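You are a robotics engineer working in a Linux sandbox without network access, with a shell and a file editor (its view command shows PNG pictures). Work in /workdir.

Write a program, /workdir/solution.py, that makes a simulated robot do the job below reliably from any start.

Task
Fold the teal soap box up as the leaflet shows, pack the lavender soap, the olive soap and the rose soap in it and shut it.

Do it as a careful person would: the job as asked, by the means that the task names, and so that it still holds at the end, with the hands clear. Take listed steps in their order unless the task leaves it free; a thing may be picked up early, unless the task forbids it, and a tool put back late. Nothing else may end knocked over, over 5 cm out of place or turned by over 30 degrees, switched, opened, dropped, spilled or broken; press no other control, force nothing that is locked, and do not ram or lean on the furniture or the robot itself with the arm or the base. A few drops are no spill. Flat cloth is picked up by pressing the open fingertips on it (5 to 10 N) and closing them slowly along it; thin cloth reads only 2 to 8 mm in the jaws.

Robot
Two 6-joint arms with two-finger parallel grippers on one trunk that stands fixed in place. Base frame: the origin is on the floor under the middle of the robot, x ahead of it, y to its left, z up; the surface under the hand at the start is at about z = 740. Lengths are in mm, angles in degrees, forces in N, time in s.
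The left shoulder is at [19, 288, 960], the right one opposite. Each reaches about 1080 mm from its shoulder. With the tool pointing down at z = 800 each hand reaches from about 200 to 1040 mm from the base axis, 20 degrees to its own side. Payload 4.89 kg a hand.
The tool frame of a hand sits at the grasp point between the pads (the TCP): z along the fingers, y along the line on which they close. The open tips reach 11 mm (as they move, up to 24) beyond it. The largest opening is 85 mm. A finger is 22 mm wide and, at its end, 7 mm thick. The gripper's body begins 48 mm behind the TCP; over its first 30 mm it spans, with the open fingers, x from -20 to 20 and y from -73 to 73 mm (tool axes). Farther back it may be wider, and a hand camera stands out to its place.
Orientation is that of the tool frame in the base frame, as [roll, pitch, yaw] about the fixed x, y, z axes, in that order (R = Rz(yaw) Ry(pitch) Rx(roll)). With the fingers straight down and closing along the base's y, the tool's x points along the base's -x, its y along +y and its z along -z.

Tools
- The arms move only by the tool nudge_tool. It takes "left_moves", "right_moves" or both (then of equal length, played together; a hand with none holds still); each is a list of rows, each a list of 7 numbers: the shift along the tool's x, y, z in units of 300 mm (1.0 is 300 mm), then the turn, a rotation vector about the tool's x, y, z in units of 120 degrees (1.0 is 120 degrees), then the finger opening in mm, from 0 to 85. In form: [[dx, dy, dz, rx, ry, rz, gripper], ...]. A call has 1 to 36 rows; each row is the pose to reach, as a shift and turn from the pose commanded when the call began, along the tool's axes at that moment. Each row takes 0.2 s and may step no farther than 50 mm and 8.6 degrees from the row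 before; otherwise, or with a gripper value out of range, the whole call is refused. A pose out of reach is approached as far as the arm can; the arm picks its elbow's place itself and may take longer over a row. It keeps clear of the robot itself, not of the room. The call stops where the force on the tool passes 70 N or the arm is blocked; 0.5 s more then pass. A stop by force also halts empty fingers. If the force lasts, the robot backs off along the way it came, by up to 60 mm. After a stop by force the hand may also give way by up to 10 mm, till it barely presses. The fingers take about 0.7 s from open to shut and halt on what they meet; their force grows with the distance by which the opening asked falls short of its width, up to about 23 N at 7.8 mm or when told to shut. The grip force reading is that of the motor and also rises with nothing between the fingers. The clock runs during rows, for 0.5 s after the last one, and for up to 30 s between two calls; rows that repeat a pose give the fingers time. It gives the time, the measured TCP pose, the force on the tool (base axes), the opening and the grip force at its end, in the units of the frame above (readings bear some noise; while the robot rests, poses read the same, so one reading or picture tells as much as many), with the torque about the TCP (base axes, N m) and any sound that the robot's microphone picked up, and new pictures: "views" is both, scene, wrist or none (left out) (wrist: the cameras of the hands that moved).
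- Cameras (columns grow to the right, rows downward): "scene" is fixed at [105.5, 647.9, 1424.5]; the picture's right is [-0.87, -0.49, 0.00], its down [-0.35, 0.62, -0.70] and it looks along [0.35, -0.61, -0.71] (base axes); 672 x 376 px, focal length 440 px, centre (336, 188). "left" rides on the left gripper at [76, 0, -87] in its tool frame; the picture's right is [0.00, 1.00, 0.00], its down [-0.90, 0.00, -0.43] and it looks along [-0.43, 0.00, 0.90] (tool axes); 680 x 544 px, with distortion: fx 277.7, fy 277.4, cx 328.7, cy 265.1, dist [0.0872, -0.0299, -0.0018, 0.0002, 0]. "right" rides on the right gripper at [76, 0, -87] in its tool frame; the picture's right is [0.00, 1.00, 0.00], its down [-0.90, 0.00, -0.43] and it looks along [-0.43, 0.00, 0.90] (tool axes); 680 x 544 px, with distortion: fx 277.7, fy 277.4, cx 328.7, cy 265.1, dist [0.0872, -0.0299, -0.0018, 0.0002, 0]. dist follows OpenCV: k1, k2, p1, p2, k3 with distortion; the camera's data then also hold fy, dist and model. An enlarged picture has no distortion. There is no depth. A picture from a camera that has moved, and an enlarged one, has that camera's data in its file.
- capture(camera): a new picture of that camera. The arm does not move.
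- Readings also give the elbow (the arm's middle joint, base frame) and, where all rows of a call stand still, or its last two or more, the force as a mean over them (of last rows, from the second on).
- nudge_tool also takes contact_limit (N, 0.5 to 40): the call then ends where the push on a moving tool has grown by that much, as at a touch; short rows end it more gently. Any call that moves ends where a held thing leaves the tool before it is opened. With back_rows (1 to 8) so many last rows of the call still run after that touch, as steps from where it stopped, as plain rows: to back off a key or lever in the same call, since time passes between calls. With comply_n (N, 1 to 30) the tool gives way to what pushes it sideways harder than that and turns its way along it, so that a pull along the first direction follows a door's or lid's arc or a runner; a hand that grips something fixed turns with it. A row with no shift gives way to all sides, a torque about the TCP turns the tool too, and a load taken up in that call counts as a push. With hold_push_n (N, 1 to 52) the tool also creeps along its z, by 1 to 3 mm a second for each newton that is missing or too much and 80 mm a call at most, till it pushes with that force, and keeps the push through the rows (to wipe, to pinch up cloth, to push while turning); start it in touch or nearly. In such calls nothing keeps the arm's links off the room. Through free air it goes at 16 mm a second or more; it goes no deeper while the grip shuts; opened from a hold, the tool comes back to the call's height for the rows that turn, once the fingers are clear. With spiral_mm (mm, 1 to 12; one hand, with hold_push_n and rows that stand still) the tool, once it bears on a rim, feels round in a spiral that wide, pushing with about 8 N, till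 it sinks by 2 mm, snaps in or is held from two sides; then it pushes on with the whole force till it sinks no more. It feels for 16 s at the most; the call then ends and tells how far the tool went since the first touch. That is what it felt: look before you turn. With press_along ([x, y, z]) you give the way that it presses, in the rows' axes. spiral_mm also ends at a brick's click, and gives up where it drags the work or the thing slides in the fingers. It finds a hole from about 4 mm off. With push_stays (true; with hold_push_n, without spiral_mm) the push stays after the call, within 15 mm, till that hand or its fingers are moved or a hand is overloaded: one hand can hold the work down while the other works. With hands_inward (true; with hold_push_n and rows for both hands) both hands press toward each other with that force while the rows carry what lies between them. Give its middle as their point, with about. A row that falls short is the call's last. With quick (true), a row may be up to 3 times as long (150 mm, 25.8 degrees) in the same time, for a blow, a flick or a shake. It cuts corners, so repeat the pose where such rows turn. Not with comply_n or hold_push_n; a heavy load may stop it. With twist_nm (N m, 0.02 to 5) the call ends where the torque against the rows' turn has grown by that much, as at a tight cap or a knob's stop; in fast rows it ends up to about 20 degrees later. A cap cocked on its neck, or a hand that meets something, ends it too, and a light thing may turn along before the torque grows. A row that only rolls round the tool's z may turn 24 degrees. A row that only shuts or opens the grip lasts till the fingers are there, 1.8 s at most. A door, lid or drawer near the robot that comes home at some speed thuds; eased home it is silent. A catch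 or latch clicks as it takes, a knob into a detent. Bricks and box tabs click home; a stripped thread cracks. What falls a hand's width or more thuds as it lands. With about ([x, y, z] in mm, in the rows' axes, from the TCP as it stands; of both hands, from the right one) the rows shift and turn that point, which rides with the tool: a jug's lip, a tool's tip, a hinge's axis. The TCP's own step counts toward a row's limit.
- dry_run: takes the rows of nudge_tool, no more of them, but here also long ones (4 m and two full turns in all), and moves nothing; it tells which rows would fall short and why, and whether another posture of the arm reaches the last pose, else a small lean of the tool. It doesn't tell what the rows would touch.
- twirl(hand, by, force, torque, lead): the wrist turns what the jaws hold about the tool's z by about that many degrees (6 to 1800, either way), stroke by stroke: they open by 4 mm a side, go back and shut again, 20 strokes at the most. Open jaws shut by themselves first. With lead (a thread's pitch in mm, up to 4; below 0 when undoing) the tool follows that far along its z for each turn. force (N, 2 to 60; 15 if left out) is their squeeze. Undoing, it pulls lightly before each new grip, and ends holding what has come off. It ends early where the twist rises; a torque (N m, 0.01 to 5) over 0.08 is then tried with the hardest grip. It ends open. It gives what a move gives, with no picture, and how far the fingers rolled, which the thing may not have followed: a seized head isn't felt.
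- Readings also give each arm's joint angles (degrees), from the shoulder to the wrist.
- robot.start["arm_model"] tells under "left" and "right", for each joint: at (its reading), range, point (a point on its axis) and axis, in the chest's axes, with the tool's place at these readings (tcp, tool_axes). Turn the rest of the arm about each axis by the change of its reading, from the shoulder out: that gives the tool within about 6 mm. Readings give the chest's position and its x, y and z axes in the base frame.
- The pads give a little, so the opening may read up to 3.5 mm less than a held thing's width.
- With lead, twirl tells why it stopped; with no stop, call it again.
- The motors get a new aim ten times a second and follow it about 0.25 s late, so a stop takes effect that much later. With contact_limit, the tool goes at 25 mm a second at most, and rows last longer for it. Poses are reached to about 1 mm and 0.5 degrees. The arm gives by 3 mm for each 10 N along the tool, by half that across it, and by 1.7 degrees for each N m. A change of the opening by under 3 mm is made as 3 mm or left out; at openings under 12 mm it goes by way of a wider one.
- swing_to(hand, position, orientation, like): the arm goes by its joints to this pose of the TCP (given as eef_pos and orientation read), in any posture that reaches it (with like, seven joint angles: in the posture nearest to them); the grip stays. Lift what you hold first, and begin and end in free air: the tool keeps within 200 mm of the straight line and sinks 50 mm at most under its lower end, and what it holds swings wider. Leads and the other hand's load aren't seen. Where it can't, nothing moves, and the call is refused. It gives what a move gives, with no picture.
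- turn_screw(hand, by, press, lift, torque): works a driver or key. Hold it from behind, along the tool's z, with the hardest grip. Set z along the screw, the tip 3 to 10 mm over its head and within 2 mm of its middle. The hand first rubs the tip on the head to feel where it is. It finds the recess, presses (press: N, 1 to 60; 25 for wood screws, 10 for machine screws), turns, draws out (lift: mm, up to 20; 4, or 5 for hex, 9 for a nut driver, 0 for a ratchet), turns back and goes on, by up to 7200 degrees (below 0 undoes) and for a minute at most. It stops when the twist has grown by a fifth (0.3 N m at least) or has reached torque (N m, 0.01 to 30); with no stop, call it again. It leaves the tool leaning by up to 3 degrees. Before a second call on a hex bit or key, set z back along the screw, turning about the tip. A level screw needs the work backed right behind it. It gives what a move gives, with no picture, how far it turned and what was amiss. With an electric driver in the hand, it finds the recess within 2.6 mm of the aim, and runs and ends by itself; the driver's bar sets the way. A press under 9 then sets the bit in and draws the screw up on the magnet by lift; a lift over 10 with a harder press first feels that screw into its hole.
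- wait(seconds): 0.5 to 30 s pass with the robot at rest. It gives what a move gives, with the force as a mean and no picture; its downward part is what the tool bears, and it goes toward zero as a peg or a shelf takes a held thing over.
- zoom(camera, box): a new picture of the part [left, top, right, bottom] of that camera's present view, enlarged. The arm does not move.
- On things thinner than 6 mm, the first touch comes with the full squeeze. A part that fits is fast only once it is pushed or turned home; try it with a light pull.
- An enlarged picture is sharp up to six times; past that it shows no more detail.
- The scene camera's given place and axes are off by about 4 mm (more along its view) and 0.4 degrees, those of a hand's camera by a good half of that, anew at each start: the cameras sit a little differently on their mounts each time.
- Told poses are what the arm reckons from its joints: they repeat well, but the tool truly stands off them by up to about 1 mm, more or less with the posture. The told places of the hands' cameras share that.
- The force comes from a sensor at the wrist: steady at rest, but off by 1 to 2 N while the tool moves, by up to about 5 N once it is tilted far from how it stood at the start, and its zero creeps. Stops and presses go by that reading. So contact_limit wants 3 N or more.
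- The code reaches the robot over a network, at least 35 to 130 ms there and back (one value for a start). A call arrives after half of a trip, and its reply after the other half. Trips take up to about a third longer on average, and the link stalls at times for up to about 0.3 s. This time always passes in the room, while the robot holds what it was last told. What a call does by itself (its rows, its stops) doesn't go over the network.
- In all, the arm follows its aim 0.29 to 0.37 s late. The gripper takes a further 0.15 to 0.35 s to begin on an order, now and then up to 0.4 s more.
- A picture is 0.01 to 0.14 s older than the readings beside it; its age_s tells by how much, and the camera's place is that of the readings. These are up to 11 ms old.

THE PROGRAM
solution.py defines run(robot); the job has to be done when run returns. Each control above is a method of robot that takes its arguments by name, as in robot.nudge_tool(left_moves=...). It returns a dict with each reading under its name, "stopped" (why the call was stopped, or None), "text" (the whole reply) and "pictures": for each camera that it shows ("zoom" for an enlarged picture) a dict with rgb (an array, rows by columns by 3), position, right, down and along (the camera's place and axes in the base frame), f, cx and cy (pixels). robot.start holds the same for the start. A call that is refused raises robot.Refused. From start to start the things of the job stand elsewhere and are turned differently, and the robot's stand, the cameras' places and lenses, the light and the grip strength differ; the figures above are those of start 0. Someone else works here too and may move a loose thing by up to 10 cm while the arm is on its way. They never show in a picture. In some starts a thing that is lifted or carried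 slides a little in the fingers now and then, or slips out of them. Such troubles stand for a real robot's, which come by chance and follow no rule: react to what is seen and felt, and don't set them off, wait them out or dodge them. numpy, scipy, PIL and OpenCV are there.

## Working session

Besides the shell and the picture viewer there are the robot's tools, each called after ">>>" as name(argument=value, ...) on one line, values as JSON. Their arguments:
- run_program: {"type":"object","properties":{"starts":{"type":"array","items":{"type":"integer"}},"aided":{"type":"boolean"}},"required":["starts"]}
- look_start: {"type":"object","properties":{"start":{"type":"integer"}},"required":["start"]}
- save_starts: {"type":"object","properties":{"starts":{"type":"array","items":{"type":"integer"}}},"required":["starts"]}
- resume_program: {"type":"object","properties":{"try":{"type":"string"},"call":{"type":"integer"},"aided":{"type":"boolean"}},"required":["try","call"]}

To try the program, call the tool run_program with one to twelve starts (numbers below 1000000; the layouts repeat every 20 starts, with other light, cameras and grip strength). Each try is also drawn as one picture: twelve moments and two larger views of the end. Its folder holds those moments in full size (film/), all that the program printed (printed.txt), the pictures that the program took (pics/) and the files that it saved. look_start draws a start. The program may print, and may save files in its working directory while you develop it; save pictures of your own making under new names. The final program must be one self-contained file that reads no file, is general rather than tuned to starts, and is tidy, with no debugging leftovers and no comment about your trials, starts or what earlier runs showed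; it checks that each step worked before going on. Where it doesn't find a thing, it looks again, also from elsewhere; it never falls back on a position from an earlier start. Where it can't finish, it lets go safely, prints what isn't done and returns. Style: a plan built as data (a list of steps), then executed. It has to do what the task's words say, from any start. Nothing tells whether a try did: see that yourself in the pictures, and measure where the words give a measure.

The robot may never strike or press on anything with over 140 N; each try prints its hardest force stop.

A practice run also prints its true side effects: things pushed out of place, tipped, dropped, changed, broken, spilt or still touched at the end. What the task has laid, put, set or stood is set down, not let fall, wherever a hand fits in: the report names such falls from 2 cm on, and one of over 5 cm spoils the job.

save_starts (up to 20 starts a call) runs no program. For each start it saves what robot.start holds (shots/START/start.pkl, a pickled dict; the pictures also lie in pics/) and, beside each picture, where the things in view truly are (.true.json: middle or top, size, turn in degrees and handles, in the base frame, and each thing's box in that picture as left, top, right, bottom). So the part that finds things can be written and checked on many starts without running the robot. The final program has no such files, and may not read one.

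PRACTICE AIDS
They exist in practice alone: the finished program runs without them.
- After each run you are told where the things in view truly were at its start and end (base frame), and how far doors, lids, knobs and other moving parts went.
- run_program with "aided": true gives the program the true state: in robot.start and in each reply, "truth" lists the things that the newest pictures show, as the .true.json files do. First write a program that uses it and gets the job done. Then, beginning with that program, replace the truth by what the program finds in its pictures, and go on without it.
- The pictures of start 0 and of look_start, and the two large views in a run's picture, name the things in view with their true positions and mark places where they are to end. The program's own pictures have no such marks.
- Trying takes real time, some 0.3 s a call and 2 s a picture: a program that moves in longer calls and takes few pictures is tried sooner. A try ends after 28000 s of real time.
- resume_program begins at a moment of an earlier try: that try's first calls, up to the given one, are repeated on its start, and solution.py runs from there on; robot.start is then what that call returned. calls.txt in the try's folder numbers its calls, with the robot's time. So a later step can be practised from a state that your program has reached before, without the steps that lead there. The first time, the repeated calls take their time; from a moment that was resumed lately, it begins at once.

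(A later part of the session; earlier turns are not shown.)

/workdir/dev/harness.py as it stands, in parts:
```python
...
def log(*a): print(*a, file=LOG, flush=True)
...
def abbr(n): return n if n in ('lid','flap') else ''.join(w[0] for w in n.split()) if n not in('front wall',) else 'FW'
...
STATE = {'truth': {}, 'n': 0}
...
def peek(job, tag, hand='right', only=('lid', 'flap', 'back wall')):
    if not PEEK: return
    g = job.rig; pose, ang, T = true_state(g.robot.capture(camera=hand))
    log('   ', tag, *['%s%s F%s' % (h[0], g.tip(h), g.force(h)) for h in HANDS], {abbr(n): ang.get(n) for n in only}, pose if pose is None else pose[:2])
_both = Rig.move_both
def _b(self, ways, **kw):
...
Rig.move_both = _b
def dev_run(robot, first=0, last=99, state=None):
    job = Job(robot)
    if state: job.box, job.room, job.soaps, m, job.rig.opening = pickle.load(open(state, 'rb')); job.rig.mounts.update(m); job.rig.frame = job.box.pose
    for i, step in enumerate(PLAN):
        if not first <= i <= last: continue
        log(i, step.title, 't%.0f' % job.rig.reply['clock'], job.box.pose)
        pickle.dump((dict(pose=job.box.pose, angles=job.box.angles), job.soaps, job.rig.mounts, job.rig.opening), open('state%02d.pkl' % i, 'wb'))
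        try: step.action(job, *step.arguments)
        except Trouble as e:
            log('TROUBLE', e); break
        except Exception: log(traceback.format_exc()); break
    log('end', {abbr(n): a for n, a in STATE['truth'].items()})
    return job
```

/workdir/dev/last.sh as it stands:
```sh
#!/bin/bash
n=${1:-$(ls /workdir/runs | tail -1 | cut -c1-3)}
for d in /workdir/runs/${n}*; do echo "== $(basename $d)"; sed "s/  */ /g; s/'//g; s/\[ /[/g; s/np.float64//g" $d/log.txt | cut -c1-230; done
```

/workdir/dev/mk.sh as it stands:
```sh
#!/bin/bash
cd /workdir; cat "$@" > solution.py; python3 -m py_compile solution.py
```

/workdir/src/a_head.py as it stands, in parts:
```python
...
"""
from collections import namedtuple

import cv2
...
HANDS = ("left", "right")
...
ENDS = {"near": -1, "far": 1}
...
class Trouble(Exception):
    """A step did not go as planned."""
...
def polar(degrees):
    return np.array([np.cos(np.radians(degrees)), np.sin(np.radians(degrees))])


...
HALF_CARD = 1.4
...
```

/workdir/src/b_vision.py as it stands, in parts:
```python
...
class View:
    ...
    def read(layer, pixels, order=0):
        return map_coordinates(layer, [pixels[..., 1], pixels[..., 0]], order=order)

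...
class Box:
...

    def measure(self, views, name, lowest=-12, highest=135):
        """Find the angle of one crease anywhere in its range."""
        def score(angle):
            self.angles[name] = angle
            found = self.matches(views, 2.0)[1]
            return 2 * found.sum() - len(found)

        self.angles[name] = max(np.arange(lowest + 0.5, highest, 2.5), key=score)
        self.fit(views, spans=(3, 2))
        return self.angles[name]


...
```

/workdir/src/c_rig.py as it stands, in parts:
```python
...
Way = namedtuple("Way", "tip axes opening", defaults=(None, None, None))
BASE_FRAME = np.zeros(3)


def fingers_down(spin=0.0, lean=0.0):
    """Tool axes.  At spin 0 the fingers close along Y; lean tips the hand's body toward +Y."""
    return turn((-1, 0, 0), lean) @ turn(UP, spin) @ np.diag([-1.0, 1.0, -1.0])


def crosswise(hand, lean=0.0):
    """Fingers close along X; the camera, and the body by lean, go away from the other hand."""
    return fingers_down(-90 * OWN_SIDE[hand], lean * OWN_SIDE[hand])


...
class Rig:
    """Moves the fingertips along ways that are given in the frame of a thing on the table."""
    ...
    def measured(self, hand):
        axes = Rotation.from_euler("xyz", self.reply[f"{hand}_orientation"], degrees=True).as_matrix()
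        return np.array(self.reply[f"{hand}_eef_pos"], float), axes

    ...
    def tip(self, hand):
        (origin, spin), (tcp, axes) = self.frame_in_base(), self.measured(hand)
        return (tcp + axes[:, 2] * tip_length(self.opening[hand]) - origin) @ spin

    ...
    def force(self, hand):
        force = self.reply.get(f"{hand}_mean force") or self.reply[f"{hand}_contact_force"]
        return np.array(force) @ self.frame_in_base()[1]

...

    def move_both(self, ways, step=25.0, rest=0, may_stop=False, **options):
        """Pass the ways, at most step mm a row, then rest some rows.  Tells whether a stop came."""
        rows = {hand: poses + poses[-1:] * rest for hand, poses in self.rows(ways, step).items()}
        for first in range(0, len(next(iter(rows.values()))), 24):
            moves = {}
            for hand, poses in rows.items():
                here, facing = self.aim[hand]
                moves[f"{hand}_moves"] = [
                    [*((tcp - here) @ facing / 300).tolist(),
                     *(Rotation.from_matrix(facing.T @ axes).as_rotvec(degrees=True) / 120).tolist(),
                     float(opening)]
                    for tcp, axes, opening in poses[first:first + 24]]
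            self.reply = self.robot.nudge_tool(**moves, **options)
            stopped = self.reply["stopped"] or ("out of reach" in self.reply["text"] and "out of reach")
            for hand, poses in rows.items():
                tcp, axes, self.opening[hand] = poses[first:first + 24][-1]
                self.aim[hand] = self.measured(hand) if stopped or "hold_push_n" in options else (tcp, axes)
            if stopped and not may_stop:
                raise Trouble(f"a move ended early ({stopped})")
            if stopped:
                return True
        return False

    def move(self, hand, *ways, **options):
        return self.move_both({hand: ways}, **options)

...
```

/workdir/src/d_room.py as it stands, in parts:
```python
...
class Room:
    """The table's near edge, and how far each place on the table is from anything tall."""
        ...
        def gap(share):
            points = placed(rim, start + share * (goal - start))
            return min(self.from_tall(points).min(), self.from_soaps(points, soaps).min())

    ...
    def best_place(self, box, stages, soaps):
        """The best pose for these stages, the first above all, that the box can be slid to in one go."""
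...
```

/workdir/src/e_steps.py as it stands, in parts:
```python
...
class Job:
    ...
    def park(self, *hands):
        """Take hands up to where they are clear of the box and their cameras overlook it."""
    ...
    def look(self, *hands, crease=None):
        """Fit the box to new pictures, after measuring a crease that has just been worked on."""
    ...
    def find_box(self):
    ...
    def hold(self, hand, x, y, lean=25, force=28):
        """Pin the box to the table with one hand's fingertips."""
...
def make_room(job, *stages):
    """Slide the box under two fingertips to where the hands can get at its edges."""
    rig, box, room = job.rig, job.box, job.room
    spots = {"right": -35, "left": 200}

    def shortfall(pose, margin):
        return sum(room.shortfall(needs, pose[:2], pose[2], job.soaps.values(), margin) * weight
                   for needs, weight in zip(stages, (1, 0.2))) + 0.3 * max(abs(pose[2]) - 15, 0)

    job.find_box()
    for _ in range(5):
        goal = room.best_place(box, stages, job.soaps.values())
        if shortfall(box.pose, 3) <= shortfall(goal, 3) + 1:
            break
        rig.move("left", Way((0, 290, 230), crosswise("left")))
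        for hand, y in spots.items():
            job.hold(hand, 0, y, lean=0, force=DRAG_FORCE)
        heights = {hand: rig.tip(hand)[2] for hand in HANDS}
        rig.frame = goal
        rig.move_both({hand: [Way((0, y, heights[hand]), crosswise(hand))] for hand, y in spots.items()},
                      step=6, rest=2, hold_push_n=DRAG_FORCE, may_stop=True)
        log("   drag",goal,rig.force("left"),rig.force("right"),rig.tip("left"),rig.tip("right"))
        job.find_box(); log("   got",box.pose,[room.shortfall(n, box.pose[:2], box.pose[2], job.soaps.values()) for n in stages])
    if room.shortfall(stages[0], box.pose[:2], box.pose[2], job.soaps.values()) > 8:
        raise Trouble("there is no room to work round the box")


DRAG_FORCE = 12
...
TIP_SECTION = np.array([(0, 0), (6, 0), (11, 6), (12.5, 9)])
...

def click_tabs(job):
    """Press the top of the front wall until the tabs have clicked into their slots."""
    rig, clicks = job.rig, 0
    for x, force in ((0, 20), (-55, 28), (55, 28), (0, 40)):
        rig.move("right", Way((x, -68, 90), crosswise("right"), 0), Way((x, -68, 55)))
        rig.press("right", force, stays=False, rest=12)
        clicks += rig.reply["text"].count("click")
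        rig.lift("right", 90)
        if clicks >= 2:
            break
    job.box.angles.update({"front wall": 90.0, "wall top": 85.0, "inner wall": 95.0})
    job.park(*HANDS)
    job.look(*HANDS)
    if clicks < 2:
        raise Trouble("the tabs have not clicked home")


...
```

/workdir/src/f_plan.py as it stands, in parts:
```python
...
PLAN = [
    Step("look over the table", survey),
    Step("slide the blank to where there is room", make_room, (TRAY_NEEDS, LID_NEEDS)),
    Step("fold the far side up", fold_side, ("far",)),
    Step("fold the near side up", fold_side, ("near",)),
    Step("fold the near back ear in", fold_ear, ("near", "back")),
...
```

```bash
cd /workdir && ls runs/031_start13 runs/031_start13/film | head -80; sed -n 1,400p runs/031_start13/calls.txt | tail -45 | cut -c1-220; echo; cat runs/018_start10/log.txt | cut -c1-200 | tail -50
```

```text
runs/031_start13:
calls.txt
film
film.png
log.txt
look015.pkl
look016.pkl
look017.pkl
look018.pkl
look019.pkl
look020.pkl
look021.pkl
look022.pkl
look023.pkl
look024.pkl
look025.pkl
look026.pkl
look027.pkl
look028.pkl
look029.pkl
look030.pkl
look032.pkl
pics
printed.txt
solution.py
state00.pkl
state01.pkl
state02.pkl
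state03.pkl
state04.pkl
state05.pkl
state06.pkl
state07.pkl
state08.pkl
state09.pkl
state10.pkl

runs/031_start13/film:
00_0s.png
01_29s.png
02_51s.png
03_78s.png
04_106s.png
05_136s.png
06_167s.png
07_211s.png
08_269s.png
09_337s.png
10_400s.png
11_483s.png
145 365.0 s nudge_tool
146 373.6 s wait
147 376.4 s nudge_tool
148 378.2 s nudge_tool
149 382.6 s nudge_tool
150 388.2 s nudge_tool
151 391.2 s nudge_tool
152 399.8 s wait
153 402.8 s nudge_tool
154 404.6 s nudge_tool
155 406.6 s nudge_tool
156 406.6 s capture
157 408.6 s nudge_tool
158 409.8 s nudge_tool
159 411.4 s nudge_tool
160 413.9 s nudge_tool
161 414.0 s capture
162 419.0 s nudge_tool
163 424.6 s nudge_tool
164 426.0 s nudge_tool
165 429.8 s nudge_tool
166 435.3 s nudge_tool
167 436.3 s nudge_tool
168 438.3 s nudge_tool
169 441.6 s nudge_tool
170 443.8 s nudge_tool
171 448.1 s nudge_tool
172 448.2 s capture
173 450.9 s nudge_tool
174 454.4 s nudge_tool
175 455.9 s nudge_tool
176 457.7 s nudge_tool
177 461.1 s nudge_tool
178 462.7 s nudge_tool
179 464.9 s nudge_tool
180 468.3 s nudge_tool
181 469.9 s nudge_tool
182 471.7 s nudge_tool
183 475.1 s nudge_tool
184 476.7 s nudge_tool
185 478.9 s nudge_tool
186 480.4 s nudge_tool
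187 483.0 s nudge_tool
188 483.1 s capture
189 483.3 s capture

hold t216 l tip[-0.6  0.3  7. ] F[-4.6  1.4 24.5] r tip[  -0.6 -199.4  171.1] F[-0.6  0.5 -1.2]
   stopped: stopped in row 6 (right hand): the force on the tool changed by as much as was asked; the commanded pose now lies on the row's line, as far along as the tool got
edge t228 l tip[-0.2  0.4  6.9] F[-4.3  2.3 27.8] r tip[   0.7 -171.5   -0.4] F[ -0.7 -13.8   2.4]
arc t235 l tip[-0.2  0.8  6.7] F[-3.3  3.7 27.4] r tip[   1.1 -144.3   42.9] F[-2.8 -9.9  9.9]
p2 t256 l tip[0.1 0.7 6.7] F[-2.9  3.4 27.4] r tip[   0.6 -137.8   20.8] F[-0.8 -2.3 -1.1]
       {'iw': 6.5, 'wt': 43.5, 'fw': 9.9, 'ls': 75.8, 'rs': 77.0, 'lfe': 91.8, 'rfe': 90.9} ([450.0, -35.0, 741.0], -1.0, 0)
p2 t260 l tip[0.1 0.7 6.7] F[-2.8  3.5 27.4] r tip[   0.8 -108.7   51.6] F[-0.5 -3.6  0.4]
       {'iw': 5.8, 'wt': 42.8, 'fw': 49.9, 'rfe': 90.9, 'lfe': 91.8, 'ls': 75.8, 'rs': 77.0} ([450.0, -35.0, 741.0], -1.0, 0)
p2 t263 l tip[0.2 0.7 6.7] F[-2.6  3.3 27.3] r tip[  1.4 -65.4  55.7] F[-0.9 -1.6  3.5]
       {'wt': 41.2, 'iw': 5.6, 'fw': 91.7, 'rfe': 100.1, 'lfe': 101.0, 'ls': 76.0, 'rs': 77.2} ([450.0, -35.0, 741.0], -1.0, 0)
       {'iw': 1.5, 'wt': 27.4, 'fw': 52.3, 'ls': 76.0, 'rs': 77.2, 'lfe': 91.8, 'rfe': 91.0} ([450.0, -35.0, 741.0], -1.0, 0)
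hold t282 l tip[-0.2 45.2  8.2] F[-4.7  1.2 24.6] r tip[   1.  -149.9  129.7] F[-1.2  0.1 -1.1]
       {'lbe': 91.1, 'rbe': 89.8, 'iw': 1.5, 'ls': 76.0, 'rs': 77.2, 'wt': 27.4, 'fw': 52.3, 'lfe': 91.8, 'rfe': 91.0} ([451.0, -35.0, 741.0], -1.0, 0)
A t294 l tip[-1.5 44.8  8.1] F[-2.9  0.7 26.8] r tip[  0.5 -77.6  72.7] F[-0.6 -1.8  0.2]
       {'iw': 4.1, 'wt': 36.7, 'fw': 92.4, 'lfe': 99.8, 'rfe': 99.9, 'ls': 77.0, 'rs': 77.2} ([451.0, -35.0, 741.0], -2.0, 0)
B t298 l tip[-1.4 44.8  8.1] F[-2.3  0.4 26.5] r tip[  0.8 -59.   46.5] F[-0.9  2.9  8.6]
       {'wt': 75.2, 'iw': 12.4, 'fw': 91.5, 'lfe': 113.6, 'rfe': 113.2, 'ls': 86.2, 'rs': 86.2} ([452.0, -35.0, 741.0], -2.0, 0)
C40 t301 l tip[-1.3 44.7  8.1] F[-2.7  2.5 28.6] r tip[  0.9 -55.8  38.3] F[-5.4 -1.6 26.6]
42.4 18.8
       {'wt': 89.0, 'iw': 13.6, 'fw': 87.1, 'lfe': 108.7, 'rfe': 108.2, 'ls': 91.8, 'rs': 91.7} ([452.0, -35.0, 741.0], -2.0, 0)
C70 t305 l tip[-1.1 44.7  8.1] F[-1.2  1.7 27.7] r tip[  0.8 -55.7  36. ] F[-11.9   9.5  51.9]
42.0 31.0
       {'wt': 86.4, 'iw': 19.1, 'fw': 87.0, 'lfe': 106.6, 'rfe': 106.4, 'ls': 91.8, 'rs': 91.8} ([452.0, -35.0, 741.0], -2.0, 0)
   stopped: stopped in row 7 (right hand): the held thing left the tool; the commanded pose is now the measured one
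C90 t308 l tip[-0.6 44.2  8.2] F[ 0.1 -2.6 28.1] r tip[  0.3 -69.1  10.9] F[-6.5 15.3 28.8]
10.4 1.1
       {'iw': 104.1, 'fw': 89.6, 'wt': 74.7, 'lfe': 89.9, 'rfe': 89.9, 'ls': 88.4, 'rs': 88.4} ([452.0, -36.0, 741.0], -2.0, 0)
sq t310 l tip[-0.6 44.2  8.2] F[-0.9 -1.8 28.9] r tip[  0.5 -69.5  10.4] F[-1.  -5.9  3.7]
9.2 36.5
       {'iw': 105.1, 'fw': 90.0, 'wt': 75.2, 'lfe': 89.6, 'rfe': 89.6, 'ls': 88.5, 'rs': 88.6} ([452.0, -36.0, 741.0], -2.0, 0)
       {'iw': 103.3, 'fw': 89.6, 'wt': 75.5, 'lfe': 89.6, 'rfe': 89.6, 'ls': 88.5, 'rs': 88.5} ([452.0, -36.0, 741.0], -2.0, 0)
       {'wt': 75.5, 'ls': 88.5, 'rs': 88.5, 'iw': 103.3, 'fw': 89.6, 'lfe': 89.6, 'rfe': 89.6} ([452.0, -35.0, 741.0], -2.0, 0)
```

```bash
cd /workdir && python3 - <<'E'
import re
s=open('dev/harness.py').read()
a=s.index('def dev_run')
s=s[:a]+'''def save_state(job, name):
    room = job.room and (job.room.edge, job.room.distances.astype(np.float16))
    pickle.dump((dict(pose=job.box.pose, angles=job.box.angles, room=room), job.soaps, job.rig.mounts, job.rig.opening), open(name, 'wb'))
def load_job(robot):
    job = Job(robot)
    if 'SAVED' in globals():
        import base64, zlib
        b, job.soaps, m, job.rig.opening = pickle.loads(zlib.decompress(base64.b64decode(SAVED)))
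        job.box.pose, job.box.angles = b['pose'], b['angles']; job.rig.mounts.update(m); job.rig.frame = job.box.pose
        if b.get('room'):
            job.room = Room.__new__(Room); job.room.edge, job.room.distances = b['room'][0], b['room'][1].astype(np.float32)
    return job
def dev_run(robot, first=0, last=99, job=None):
    job = job or load_job(robot)
    for i, step in enumerate(PLAN):
        if not first <= i <= last: continue
        log(i, step.title, 't%.1f' % job.rig.reply['clock'], job.box.pose)
        save_state(job, 'state%02d.pkl' % i)
        try: step.action(job, *step.arguments)
        except Trouble as e:
            log('TROUBLE', e); break
        except Exception: log(traceback.format_exc()); break
    else: save_state(job, 'state%02d.pkl' % (min(last, len(PLAN) - 1) + 1)); log('done t%.1f' % job.rig.reply['clock'])
    log('end', {abbr(n): a for n, a in STATE['truth'].items()})
    return job
'''
open('dev/harness.py','w').write(s)
E
cat > dev/res.py <<'E'
#!/usr/bin/env python3
# dev/res.py RUNDIR STEP -> writes dev/_state.py, prints the call to resume from
import sys,base64,zlib,re
run,step=sys.argv[1],int(sys.argv[2]); d='/workdir/runs/'+run
open('/workdir/dev/_state.py','w').write('SAVED=%r\n'%base64.b64encode(zlib.compress(open(d+'/state%02d.pkl'%step,'rb').read())).decode())
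t=[float(m.group(1)) for l in open(d+'/log.txt') for m in [re.match(r'(?:%d .*|done) t([\d.]+)'%step,l)] if m][0]
calls=[l.split() for l in open(d+'/calls.txt') if l[0].isdigit()]
print(t,[ (c[0],c[1],c[3]) for c in calls if abs(float(c[1])-t)<1.2])
E
chmod +x dev/res.py; dev/res.py 031_start13 9
cat > dev/t2.py <<'E'
def tuck_test(job):
    rig, box = job.rig, job.box
    P=lambda t: (peek(job,t,only=('front wall','wall top','inner wall','near front ear','far front ear','near side','far side')), log('        gap',rig.gap('right'),rig.reply['right_grip_force']))
    def finger(front, top, inner, distance):
        normal = polar(270 - front - top - inner)
        contact = ((-71.5, HALF_CARD) + 45.1 * polar(180 - front) + 6.6 * polar(180 - front - top)
                   + distance * polar(180 - front - top - inner) + HALF_CARD * normal)
        return contact - TIP_SECTION[np.argmin(TIP_SECTION @ normal)]
    def way(spot, opening=48):
        return Way((0, spot[0] - opening / 2, spot[1]), fingers_down(), opening)
    def pinching(inner):
        spot = finger(90, 90, inner, 28 + inner / 90 * 8)
        log('   want',spot, spot[0] + 73 + 8 * max(0, (50 - inner) / 30))
        return way(spot, spot[0] + 73 + 8 * max(0, (50 - inner) / 30))
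    job.hold("left", 0, 45, lean=32)
    job.look("right")
    y, z = finger(min(35, box.angles["front wall"] - 12), 28, 2, 28)
    rig.move("right", way((y - 10, 130)), way((y - 10, z)))
    rig.move("right", *map(way, (finger(a, 22 + 8 * a / 45, 8, 29) for a in np.linspace(45, 90, 7))), step=5, rest=2); P('A')
    rig.move("right", *map(way, (finger(90, top, 10, 28) for top in np.linspace(45, 90, 6))), step=4, rest=2); P('B')
    for c in range(20,91,10):
        rig.move("right", pinching(c), step=2, rest=3, may_stop=True); P('C%d'%c)
    rig.move("right", Way((0, -68.2, 9), opening=0), rest=5); P('sq')
    rig.move("right", Way((0, -68.2, 9), opening=30), rest=5); P('open')
def run(robot): tuck_test(load_job(robot))
E
dev/mk.sh src/*.py dev/harness.py dev/_state.py dev/t2.py
```

```text
407.0 [('155', '406.6', 'nudge_tool'), ('156', '406.6', 'capture')]
```

>>> resume_program(try="031_start13", call=156, aided=true)

```text
start 13: the program ran to its end; ended at 454 s after 31 calls; force stops 0; side effects: wr gift box is still touched; wr gift box inner is still touched; picture: runs/032_start13/film.png
truly, at the start (base frame, mm): teal soap box middle [361.0, 157.0, 741.0], turned -19.0 degrees; lavender soap middle [344.0, -122.0, 749.0], turned 81.0 degrees; teal soap box inside top [361.0, 159.0, 743.0], turned -19.0 degrees; olive soap middle [328.0, -266.0, 749.0], turned -106.0 degrees; rose soap middle [539.0, -142.0, 749.0], turned 172.0 degrees; box leaflet middle [724.0, 51.0, 873.0], turned -88.0 degrees; teal soap box right lid wing middle [530.0, 295.0, 741.0], turned to 0.0 degrees (shut 90.0, open 0.0); teal soap box right back ear middle [509.0, 204.0, 741.0], turned to 0.0 degrees (shut 90.0, open 0.0); teal soap box right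 side middle [478.0, 116.0, 741.0], turned to 0.0 degrees (shut 90.0, open 0.0); teal soap box lid middle [422.0, 330.0, 741.0], turned to 0.0 degrees (shut 90.0, open 0.0); teal soap box back wall middle [392.0, 246.0, 741.0], turned to -0.0 degrees (shut 90.0, open 0.0); teal soap box lid flap middle [450.0, 410.0, 741.0], turned to 0.0 degrees (shut 90.0, open 0.0); teal soap box right front ear middle [446.0, 25.0, 741.0], turned to -0.0 degrees (shut 90.0, open 0.0); teal soap box left lid wing middle [316.0, 371.0, 741.0], turned to 0.0 degrees (shut 90.0, open 0.0)
truly, at the end (base frame, mm): teal soap box middle [386.0, 118.0, 741.0], turned -27.0 degrees; lavender soap middle [288.0, -132.0, 749.0], turned 84.0 degrees; teal soap box inside top [387.0, 119.0, 743.0], turned -27.0 degrees; olive soap middle [328.0, -266.0, 749.0], turned -106.0 degrees; rose soap middle [539.0, -142.0, 749.0], turned 172.0 degrees; teal soap box front wall middle [353.0, 54.0, 764.0], turned to 88.5 degrees (shut 90.0, open 0.0); teal soap box inner wall middle [359.0, 66.0, 766.0], turned to 72.3 degrees (shut 90.0, open 0.0); teal soap box wall top middle [354.0, 56.0, 787.0], turned to 89.1 degrees (shut 90.0, open 0.0); teal soap box back wall middle [429.0, 202.0, 741.0], turned to 0.0 degrees (shut 90.0, open 0.0); teal soap box left front ear middle [290.0, 90.0, 764.0], turned to 89.5 degrees (shut 90.0, open 0.0); teal soap box right front ear middle [420.0, 23.0, 764.0], turned to 89.5 degrees (shut 90.0, open 0.0); teal soap box right back ear middle [485.0, 144.0, 764.0], turned to 90.0 degrees (shut 90.0, open 0.0); teal soap box left back ear middle [349.0, 213.0, 764.0], turned to 90.3 degrees (shut 90.0, open 0.0); teal soap box right side middle [476.0, 71.0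, 764.0], turned to 89.1 degrees (shut 90.0, open 0.0); teal soap box left side middle [296.0, 164.0, 764.0], turned to 90.2 degrees (shut 90.0, open 0.0); teal soap box lid middle [470.0, 281.0, 741.0], turned to -0.0 degrees (shut 90.0, open 0.0)
truly, parts that move: teal soap box right lid wing turns from 90 (shut) to 0 (open) degrees: 0 at the start, 0 to 0.1 on the way, 0.1 at the end; teal soap box right back ear turns from 90 (shut) to 0 (open) degrees: 0 at the start, -27.9 to 153.7 on the way, 90 at the end; teal soap box right side turns from 90 (shut) to 0 (open) degrees: 0 at the start, 0 to 146.5 on the way, 89.1 at the end; teal soap box lid turns from 90 (shut) to 0 (open) degrees: 0 at the start, 0 to 0 on the way, -0 at the end; teal soap box back wall turns from 90 (shut) to 0 (open) degrees: -0 at the start, -0 to -0 on the way, 0 at the end; teal soap box lid flap turns from 90 (shut) to 0 (open) degrees: 0 at the start, 0 to 0 on the way, 0 at the end; teal soap box right front ear turns from 90 (shut) to 0 (open) degrees: -0 at the start, -27.9 to 153.5 on the way, 89.5 at the end; teal soap box left lid wing turns from 90 (shut) to 0 (open) degrees: 0 at the start, 0 to 0.1 on the way, 0.1 at the end
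```

```bash
cd /workdir && dev/last.sh; ls runs/032_start13/pics; cat runs/032_start13/printed.txt
```

```text
== 032_start13
 L1 0.88 e[0.3 0.7 0.2] iw1/6 nfe84/90 ffe85/90
 A l[0.9 45. 8.2] F[-2.4 -0.9 27. ] r[-0.3 -77.2 72.9] F[0.8 -2.3 1. ] {FW: 90.6, wt: 36.4, iw: 8.6, nfe: 90.5, ffe: 91.6, ns: 86.8, fs: 85.6} [385. 117.]
 gap 48.1 0.0
 B l[1. 45.1 8.2] F[-2.1 -0.8 26.9] r[-0.2 -59.7 45.1] F[-0. 0.2 5.3] {FW: 90.6, wt: 78.9, iw: 14.4, nfe: 92.3, ffe: 95.0, ns: 88.4, fs: 87.9} [385. 117.]
 gap 49.6 0.5
 want [-36.4 37.6] 44.56078624183631
 C20 l[1. 45.1 8.2] F[-2.2 -0.8 27. ] r[-0.2 -56.6 39.9] F[1.5 0.1 4.9] {FW: 90.6, wt: 87.5, iw: 14.4, nfe: 92.2, ffe: 94.8, ns: 89.0, fs: 89.0} [385. 117.]
 gap 45.6 1.3
 want [-37.6 32.4] 40.691445716056116
 C30 l[1. 45.1 8.2] F[-0.6 -1.9 27.4] r[-0.1 -56. 34.8] F[-0.2 0.5 5.4] {FW: 90.0, wt: 96.7, iw: 14.4, nfe: 91.0, ffe: 93.2, ns: 90.1, fs: 90.4} [385. 117.]
 gap 42.4 1.5
 want [-39.8 27.3] 35.83952730309334
 C40 l[1. 45.1 8.2] F[-0.4 -1.7 26.6] r[-0.1 -55.8 31.2] F[-0.1 -0.6 10.1] {FW: 90.6, wt: 98.6, iw: 23.7, nfe: 90.8, ffe: 92.5, ns: 90.2, fs: 90.5} [385. 117.]
 gap 36.9 6.6
 want [-43. 22.5] 30.027349112418726
 C50 l[1.1 45.2 8.2] F[-0.6 -1.6 27.7] r[0.3 -56.9 25.2] F[0.1 -5.2 10.7] {FW: 90.6, wt: 97.9, iw: 33.5, nfe: 90.7, ffe: 91.2, ns: 90.2, fs: 90.5} [385. 117.]
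 gap 31.5 7.7
 want [-47. 18.3] 25.97910223196488
 C60 l[1.1 45.5 8.2] F[-0.4 -1.2 26.5] r[0.2 -59.1 21.2] F[0.3 -4.5 8.5] {FW: 90.6, wt: 97.7, iw: 45.0, nfe: 90.3, ffe: 90.4, ns: 90.3, fs: 90.5} [386. 118.]
 gap 27.2 3.4
 want [-51.9 14.8] 21.1202590184676
 stopped in row 6 (right hand): the held thing left the tool; the commanded pose is now the measured one
 C70 l[1.1 45.6 8.2] F[-0.4 -1. 26.6] r[-0.3 -61.3 16. ] F[0.4 -2.4 8.3] {FW: 89.5, wt: 97.4, iw: 57.2, nfe: 89.6, ffe: 89.6, ns: 90.3, fs: 90.5} [386. 118.]
 gap 23.2 5.6
 want [-57.4 12.2] 15.575711314522643
 C80 l[1.3 45.6 8.3] F[-0.2 -0.5 26.3] r[-0.1 -63.1 15.9] F[-2.8 -2.6 10.1] {FW: 88.6, wt: 92.1, iw: 68.2, nfe: 89.5, ffe: 89.5, ns: 90.2, fs: 89.3} [386. 118.]
 gap 19.9 18.5
 want [-63.5 10.5] 9.499999999999993
 C90 l[1.3 45.6 8.3] F[-0.1 -0.5 26.3] r[-0.1 -63.7 15.9] F[-2.6 1.6 13.8] {FW: 88.5, wt: 86.9, iw: 76.2, nfe: 89.5, ffe: 89.5, ns: 90.2, fs: 89.2} [386. 118.]
 gap 18.8 28.7
 sq l[1.3 45.6 8.3] F[-0. -0.5 26.3] r[-0.1 -63.9 16.2] F[-2.9 2.3 16.2] {FW: 88.5, wt: 85.8, iw: 77.8, nfe: 89.5, ffe: 89.5, ns: 90.2, fs: 89.2} [386. 118.]
 gap 18.4 27.6
 open l[1.3 45.5 8.3] F[-0.4 -0.6 26.6] r[0.1 -66. 9.8] F[-0.4 2.6 1.9] {FW: 88.5, wt: 89.1, iw: 72.3, nfe: 89.5, ffe: 89.5, ns: 90.2, fs: 89.1} [386. 118.]
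 gap 30.0 1.6
194_right.json
194_right.png
199_right.json
199_right.png
204_right.json
204_right.png
206_right.json
206_right.png
208_right.json
208_right.png
210_right.json
210_right.png
212_right.json
212_right.png
214_right.json
214_right.png
216_right.json
216_right.png
218_right.json
218_right.png
221_right.json
221_right.png
223_right.json
223_right.png
225_right.json
225_right.png
227_right.json
227_right.png
```

```bash
cd /workdir
python3 - <<'E'
s=open('dev/t2.py').read()
a=s.index('    for c in range(20,91,10)'); b=s.index('def run')
s=s[:a]+'''    for cs in ((20,30,40),(50,60),(70,)):
        rig.move("right", *map(pinching,cs), step=2, rest=3, may_stop=True); P('C%d'%cs[-1])
    rig.move("right", way((-48,12),27), way((-48,7.5),27), step=2, rest=3, may_stop=True); P('low')
    for y,z,o in ((-53,8,21),(-57,9,17),(-61,10,12),(-65,10.5,8)):
        rig.move("right", way((y,z),o), step=2, rest=3, may_stop=True); P('y%d'%y)
    rig.move("right", Way((0, -68.2, 9), opening=0), rest=5); P('sq')
    rig.move("right", Way((0, -68.2, 9), opening=30), rest=5); P('open')
'''+s[b:]
open('dev/t2.py','w').write(s)
E
dev/mk.sh src/*.py dev/harness.py dev/_state.py dev/t2.py
```

```text
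(no output)
```

>>> resume_program(try="031_start13", call=156, aided=true)

```text
start 13: the program ran to its end; ended at 457 s after 31 calls; force stops 0; side effects: wr gift box is still touched; picture: runs/033_start13/film.png
truly, at the start (base frame, mm): teal soap box middle [361.0, 157.0, 741.0], turned -19.0 degrees; lavender soap middle [344.0, -122.0, 749.0], turned 81.0 degrees; teal soap box inside top [361.0, 159.0, 743.0], turned -19.0 degrees; olive soap middle [328.0, -266.0, 749.0], turned -106.0 degrees; rose soap middle [539.0, -142.0, 749.0], turned 172.0 degrees; box leaflet middle [724.0, 51.0, 873.0], turned -88.0 degrees; teal soap box right lid wing middle [530.0, 295.0, 741.0], turned to 0.0 degrees (shut 90.0, open 0.0); teal soap box right back ear middle [509.0, 204.0, 741.0], turned to 0.0 degrees (shut 90.0, open 0.0); teal soap box right side middle [478.0, 116.0, 741.0], turned to 0.0 degrees (shut 90.0, open 0.0); teal soap box lid middle [422.0, 330.0, 741.0], turned to 0.0 degrees (shut 90.0, open 0.0); teal soap box back wall middle [392.0, 246.0, 741.0], turned to -0.0 degrees (shut 90.0, open 0.0); teal soap box lid flap middle [450.0, 410.0, 741.0], turned to 0.0 degrees (shut 90.0, open 0.0); teal soap box right front ear middle [446.0, 25.0, 741.0], turned to -0.0 degrees (shut 90.0, open 0.0); teal soap box left lid wing middle [316.0, 371.0, 741.0], turned to 0.0 degrees (shut 90.0, open 0.0)
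truly, at the end (base frame, mm): teal soap box middle [386.0, 117.0, 741.0], turned -27.0 degrees; lavender soap middle [288.0, -132.0, 749.0], turned 84.0 degrees; teal soap box inside top [387.0, 119.0, 743.0], turned -27.0 degrees; olive soap middle [328.0, -266.0, 749.0], turned -106.0 degrees; rose soap middle [539.0, -142.0, 749.0], turned 172.0 degrees; teal soap box inner wall middle [356.0, 59.0, 766.0], turned to 101.3 degrees (shut 90.0, open 0.0); teal soap box front wall middle [353.0, 53.0, 764.0], turned to 89.5 degrees (shut 90.0, open 0.0); teal soap box wall top middle [355.0, 56.0, 787.0], turned to 77.6 degrees (shut 90.0, open 0.0); teal soap box back wall middle [429.0, 201.0, 741.0], turned to 0.0 degrees (shut 90.0, open 0.0); teal soap box left front ear middle [290.0, 90.0, 764.0], turned to 89.6 degrees (shut 90.0, open 0.0); teal soap box right front ear middle [420.0, 23.0, 764.0], turned to 89.6 degrees (shut 90.0, open 0.0); teal soap box left back ear middle [350.0, 212.0, 764.0], turned to 90.3 degrees (shut 90.0, open 0.0); teal soap box right back ear middle [485.0, 143.0, 764.0], turned to 90.0 degrees (shut 90.0, open 0.0); teal soap box left side middle [296.0, 164.0, 764.0], turned to 90.2 degrees (shut 90.0, open 0.0); teal soap box right side middle [476.0, 70.0, 764.0], turned to 89.2 degrees (shut 90.0, open 0.0); teal soap box lid middle [470.0, 280.0, 742.0], turned to -0.0 degrees (shut 90.0, open 0.0)
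truly, parts that move: teal soap box right lid wing turns from 90 (shut) to 0 (open) degrees: 0 at the start, 0 to 0 on the way, 0 at the end; teal soap box right back ear turns from 90 (shut) to 0 (open) degrees: 0 at the start, 0 to 90 on the way, 90 at the end; teal soap box right side turns from 90 (shut) to 0 (open) degrees: 0 at the start, 0 to 90.4 on the way, 89.2 at the end; teal soap box lid turns from 90 (shut) to 0 (open) degrees: 0 at the start, 0 to 0 on the way, -0 at the end; teal soap box back wall turns from 90 (shut) to 0 (open) degrees: -0 at the start, -0 to 0.2 on the way, 0 at the end; teal soap box lid flap turns from 90 (shut) to 0 (open) degrees: 0 at the start, 0 to 0 on the way, 0 at the end; teal soap box right front ear turns from 90 (shut) to 0 (open) degrees: -0 at the start, -0 to 95 on the way, 89.6 at the end; teal soap box left lid wing turns from 90 (shut) to 0 (open) degrees: 0 at the start, 0 to 0 on the way, 0 at the end
```

```bash
cd /workdir && dev/last.sh | grep -v want
```

```text
== 033_start13
 L1 0.88 e[-0. 0.4 0.1] iw1/6 nfe84/90 ffe84/90
 A l[0.3 45.9 8.6] F[-2.2 -0.7 26.9] r[-0.4 -77.1 73.5] F[-0.3 -2.2 0.8] {FW: 90.6, wt: 35.8, iw: 8.4, nfe: 90.5, ffe: 91.5, ns: 86.8, fs: 85.6} [385. 117.]
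 gap 48.1 0.1
 B l[0.4 45.9 8.6] F[-1.9 -0.6 26.8] r[-0.3 -59.5 45.2] F[-0.3 0.1 5.3] {FW: 90.6, wt: 79.2, iw: 14.5, nfe: 92.4, ffe: 95.0, ns: 88.4, fs: 87.9} [385. 117.]
 gap 49.2 1.0
 stopped in row 12 (right hand): the held thing left the tool; the commanded pose is now the measured one
 C40 l[0.5 46. 8.6] F[-1.7 -0.4 26.7] r[-0. -55.5 31.3] F[-0.3 -1.2 8.5] {FW: 90.5, wt: 97.0, iw: 21.2, nfe: 90.6, ffe: 92.2, ns: 90.2, fs: 90.4} [386. 117.]
 gap 37.2 0.6
 stopped in row 7 (right hand): the held thing left the tool; the commanded pose is now the measured one
 C60 l[0.6 46.1 8.6] F[-3.4 0.3 30.3] r[-0.1 -59.8 23.6] F[-0.4 -2.6 0.4] {FW: 90.6, wt: 98.3, iw: 44.2, nfe: 90.5, ffe: 91.0, ns: 90.2, fs: 90.4} [386. 117.]
 gap 25.6 4.9
 stopped in row 8 (right hand): the held thing left the tool; the commanded pose is now the measured one
 C70 l[1.1 46.2 8.5] F[-2.6 0.3 26.9] r[0.5 -60.5 17.5] F[-0.5 -1.5 9. ] {FW: 89.8, wt: 97.6, iw: 58.0, nfe: 89.6, ffe: 89.6, ns: 90.3, fs: 90.4} [386. 117.]
 gap 23.9 7.6
 low l[1.2 46.1 8.5] F[-2.5 0.1 27. ] r[0.2 -60.7 9.8] F[0.2 2.4 4.5] {FW: 89.4, wt: 97.7, iw: 57.4, nfe: 89.6, ffe: 89.6, ns: 90.3, fs: 90.4} [386. 117.]
 gap 27.2 1.0
 y-53 l[1.2 46. 8.5] F[-2.3 -0.1 27.1] r[0.5 -61.5 9. ] F[1. 5.1 0.5] {FW: 88.6, wt: 95.0, iw: 64.0, nfe: 89.5, ffe: 89.5, ns: 90.3, fs: 90.0} [386. 117.]
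 gap 23.6 11.7
 y-57 l[1.4 45.8 8.5] F[-2. -0.5 27.1] r[0.5 -63.1 8.9] F[0.4 4.7 -1.3] {FW: 88.5, wt: 84.7, iw: 79.4, nfe: 89.5, ffe: 89.5, ns: 90.2, fs: 89.3} [386. 117.]
 gap 19.9 14.3
 y-61 l[1.5 45.8 8.6] F[-1.7 -0.9 27.3] r[0.7 -65.4 9.6] F[0.5 5.4 -1.9] {FW: 88.9, wt: 74.1, iw: 96.8, nfe: 89.6, ffe: 89.5, ns: 90.2, fs: 89.3} [386. 117.]
 gap 15.6 15.6
 y-65 l[1.6 45.8 8.5] F[-1.5 -0.7 27.1] r[0.5 -68.3 9.7] F[1.2 4.1 -3.4] {FW: 89.9, wt: 72.1, iw: 108.0, nfe: 89.6, ffe: 89.6, ns: 90.2, fs: 89.2} [386. 117.]
 gap 9.1 4.6
 sq l[1.6 45.8 8.5] F[-1.4 -0.6 26.8] r[0.5 -68.2 9.8] F[0.7 1.5 1.6] {FW: 89.9, wt: 73.0, iw: 107.3, nfe: 89.6, ffe: 89.6, ns: 90.2, fs: 89.2} [386. 117.]
 gap 9.1 31.7
 open l[1.6 45.8 8.5] F[-1.4 -0.6 26.8] r[0. -68.9 8.4] F[0. 0.5 0.1] {FW: 89.5, wt: 77.6, iw: 101.3, nfe: 89.6, ffe: 89.6, ns: 90.2, fs: 89.2} [386. 117.]
 gap 30.0 0.0
```

```bash
cd /workdir && cat runs/031_start15/printed.txt; grep -n -i "stop" runs/031_start15/calls.txt | head -20 | cut -c1-300; sed -n 14,36p runs/031_start15/calls.txt; ls runs/031_start15/film
```

```text
14 19.3 s nudge_tool
15 19.4 s capture
16 19.5 s capture
17 22.2 s nudge_tool
18 24.3 s nudge_tool
19 29.1 s nudge_tool
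20 31.7 s nudge_tool
21 34.3 s nudge_tool
22 39.0 s nudge_tool
23 41.6 s nudge_tool
24 42.7 s nudge_tool
25 44.9 s nudge_tool
26 47.0 s nudge_tool
27 49.2 s nudge_tool
28 49.3 s capture
29 49.4 s capture
30 52.1 s nudge_tool
31 54.5 s nudge_tool
32 59.2 s nudge_tool
33 61.8 s nudge_tool
34 64.0 s nudge_tool
35 68.7 s nudge_tool
36 71.3 s nudge_tool
00_0s.png
01_29s.png
02_52s.png
03_81s.png
04_108s.png
05_141s.png
06_188s.png
07_238s.png
08_308s.png
09_383s.png
10_477s.png
11_570s.png
```

```bash
cd /workdir && python3 - <<'E'
def sub(f, a, b, n=1):
    s=open(f).read(); assert s.count(a)>=1, (f,a); open(f,'w').write(s.replace(a,b) if n==0 else s.replace(a,b,n))
def between(f, a, b, new):
    s=open(f).read(); i=s.index(a); j=s.index(b,i) if b else len(s); open(f,'w').write(s[:i]+new+s[j:])
open('dev/ed.py','w').write('''
def sub(f, a, b, n=1):
    f='/workdir/src/'+f; s=open(f).read(); assert s.count(a)>=1, (f,a); open(f,'w').write(s.replace(a,b) if n==0 else s.replace(a,b,n))
def between(f, a, b, new):
    f='/workdir/src/'+f; s=open(f).read(); i=s.index(a); j=s.index(b,i) if b else len(s); open(f,'w').write(s[:i]+new+s[j:])
''')
sub('src/a_head.py','from collections import namedtuple\n','import re\nfrom collections import namedtuple\n')
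between('src/c_rig.py','    def move_both','    def move(self','''    def play(self, rows, **options):
        """Send one call's rows.  Gives the reason why it ended early, if it did."""
        moves = {}
        for hand, poses in rows.items():
            here, facing = self.aim[hand]
            moves[f"{hand}_moves"] = [
                [*((tcp - here) @ facing / 300).tolist(),
                 *(Rotation.from_matrix(facing.T @ axes).as_rotvec(degrees=True) / 120).tolist(), float(opening)]
                for tcp, axes, opening in poses]
        self.reply = self.robot.nudge_tool(**moves, **options)
        stop = self.reply["stopped"] or ("out of reach" if "out of reach" in self.reply["text"] else None)
        for hand, poses in rows.items():
            tcp, axes, self.opening[hand] = poses[-1]
            self.aim[hand] = self.measured(hand) if stop or "hold_push_n" in options else (tcp, axes)
        return stop

    def move_both(self, ways, step=25.0, rest=0, may_stop=False, **options):
        """Pass the ways, at most step mm a row, then rest some rows.  Tells whether a stop came."""
        rows = {hand: poses + poses[-1:] * rest for hand, poses in self.rows(ways, step).items()}
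        while any(rows.values()):
            played = ROWS_PER_CALL
            stop = self.play({hand: poses[:played] for hand, poses in rows.items()}, **options)
            if stop and may_stop:
                return True
            if stop:
                # Card that gives way between the fingers is reported like a thing that is lost.
                gave_way = re.search(r"row (\\d+).*held thing left", stop)
                if not gave_way:
                    raise Trouble(f"a move ended early ({stop})")
                played = max(1, int(gave_way.group(1)))
            rows = {hand: poses[played:] for hand, poses in rows.items()}
        return False

''')
sub('src/c_rig.py','BASE_FRAME = np.zeros(3)\n','BASE_FRAME = np.zeros(3)\nROWS_PER_CALL = 24\n')
between('src/b_vision.py','    def measure','        def score','''    def measure(self, views, name):
        """Find the angle of one crease anywhere in its range; only ears can bend backward."""
''')
sub('src/b_vision.py','np.arange(lowest + 0.5, highest, 2.5)','np.arange(-34.5 if "ear" in name else -2.0, 135, 2.5)')
between('src/e_steps.py','    y, z = finger(min(35','def click_tabs','''    front, top, inner = (box.angles[name] for name in ("front wall", "wall top", "inner wall"))
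    y, z = finger(min(35, front - 12), top, inner, 28)
    rig.move("right", way((y - 10, 130)), way((y - 10, z)))
    rig.move("right", *(way(finger(a, top + a / 8, inner + 5, 29)) for a in np.linspace(45, 90, 7)), step=5, rest=2)
    rig.move("right", *(way(finger(90, b, inner + 8, 28)) for b in np.linspace(top + 17, 90, 6)), step=4, rest=2)
    rig.move("right", *map(pinching, np.linspace(inner + 18, 70, 6)), step=2, rest=3)
    # The tabs now scrape over the base: a fresh, low pinch that does not bear down lets them pass.
    for _ in range(3):
        rig.move("right", way((-48, 12), 27), way((-48, 7.5), 27), step=2, rest=3)
        for y, z, opening in ((-53, 8, 21), (-57, 9, 17), (-61, 10, 12), (-65, 10.5, 8), (-68.2, 10, 0)):
            rig.move("right", way((y, z), opening), step=2, rest=3)
        tucked = rig.gap("right") < 11.5
        log("   tuck gap", rig.gap("right"), rig.force("right"))
        rig.move("right", way((-53, 10), 30), rest=4)
        if tucked:
            break
    job.park("right")
    if not tucked:
        raise Trouble("the inner wall has not gone in")
    box.angles.update({"front wall": 90.0, "wall top": 77.0, "inner wall": 102.0,
                       **{f"{end} {part}": 89.5 for end in ENDS for part in ("side", "front ear")}})
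    job.look("right")


''')
between('src/e_steps.py','    job.find_box()\n    for _ in range(5):','    if room.shortfall(stages[0]','''    job.find_box()
    for attempt in range(5):
        goal = room.best_place(box, stages, job.soaps.values())
        if shortfall(box.pose, 3) <= shortfall(goal, 3) + 1:
            break
        rig.move("left", Way((0, 290, 230), crosswise("left")))
        for hand, y in spots.items():
            job.hold(hand, 0, y, lean=0, force=DRAG_FORCE)
            log("   hold", rig.tip(hand), rig.force(hand))
        heights = {hand: rig.tip(hand)[2] for hand in HANDS}
        # The card lags behind the fingertips, so they go a little beyond the goal.
        lag = np.clip(0.3 * (goal - box.pose), (-15, -15, -6), (15, 15, 6))
        rig.frame = goal + lag + (0, 0, np.clip(3 * lag[2], -2, 2))
        rig.move_both({hand: [Way((0, y, heights[hand]), crosswise(hand))] for hand, y in spots.items()},
                      step=6, rest=2, hold_push_n=DRAG_FORCE, may_stop=True)
        log("   drag",goal,rig.force("left"),rig.force("right"),rig.tip("left"),rig.tip("right"))
        job.find_box(); log("   got",box.pose,np.array([room.shortfall(n, box.pose[:2], box.pose[2], job.soaps.values()) for n in stages]))
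''')
sub('src/e_steps.py','for attempt in range(5)','for _ in range(5)')
s=open('dev/harness.py').read()
i=s.index('_both = Rig.move_both'); j=s.index('def save_state')
s=s[:i]+'''_play = Rig.play
def _b(self, rows, **kw):
    try: return _play(self, rows, **kw)
    finally:
        extra = [l for l in self.reply['text'].split('\\n') if not l.startswith(('clock', 'left_', 'right_', 'chest', 'left joints', 'right joints', 'stops so far', 'stopped'))]
        if extra: log('   text:', extra)
        st = self.reply['stopped']
        if st and 'changed by as much' not in st and 'held thing' not in st: log('   ', st[:110], [self.reply[h + '_joint angles'] for h in rows])
        for h in rows:
            f = np.linalg.norm(self.force(h))
            if f > 32 and 'hold_push_n' not in kw: log('    force', h, self.force(h), self.tip(h))
Rig.play = _b
'''+s[j:]
open('dev/harness.py','w').write(s)
E
dev/mk.sh src/*.py dev/harness.py dev/all.py; echo "def run(robot): dev_run(robot)" | diff - dev/all.py
```

```text
(no output)
```

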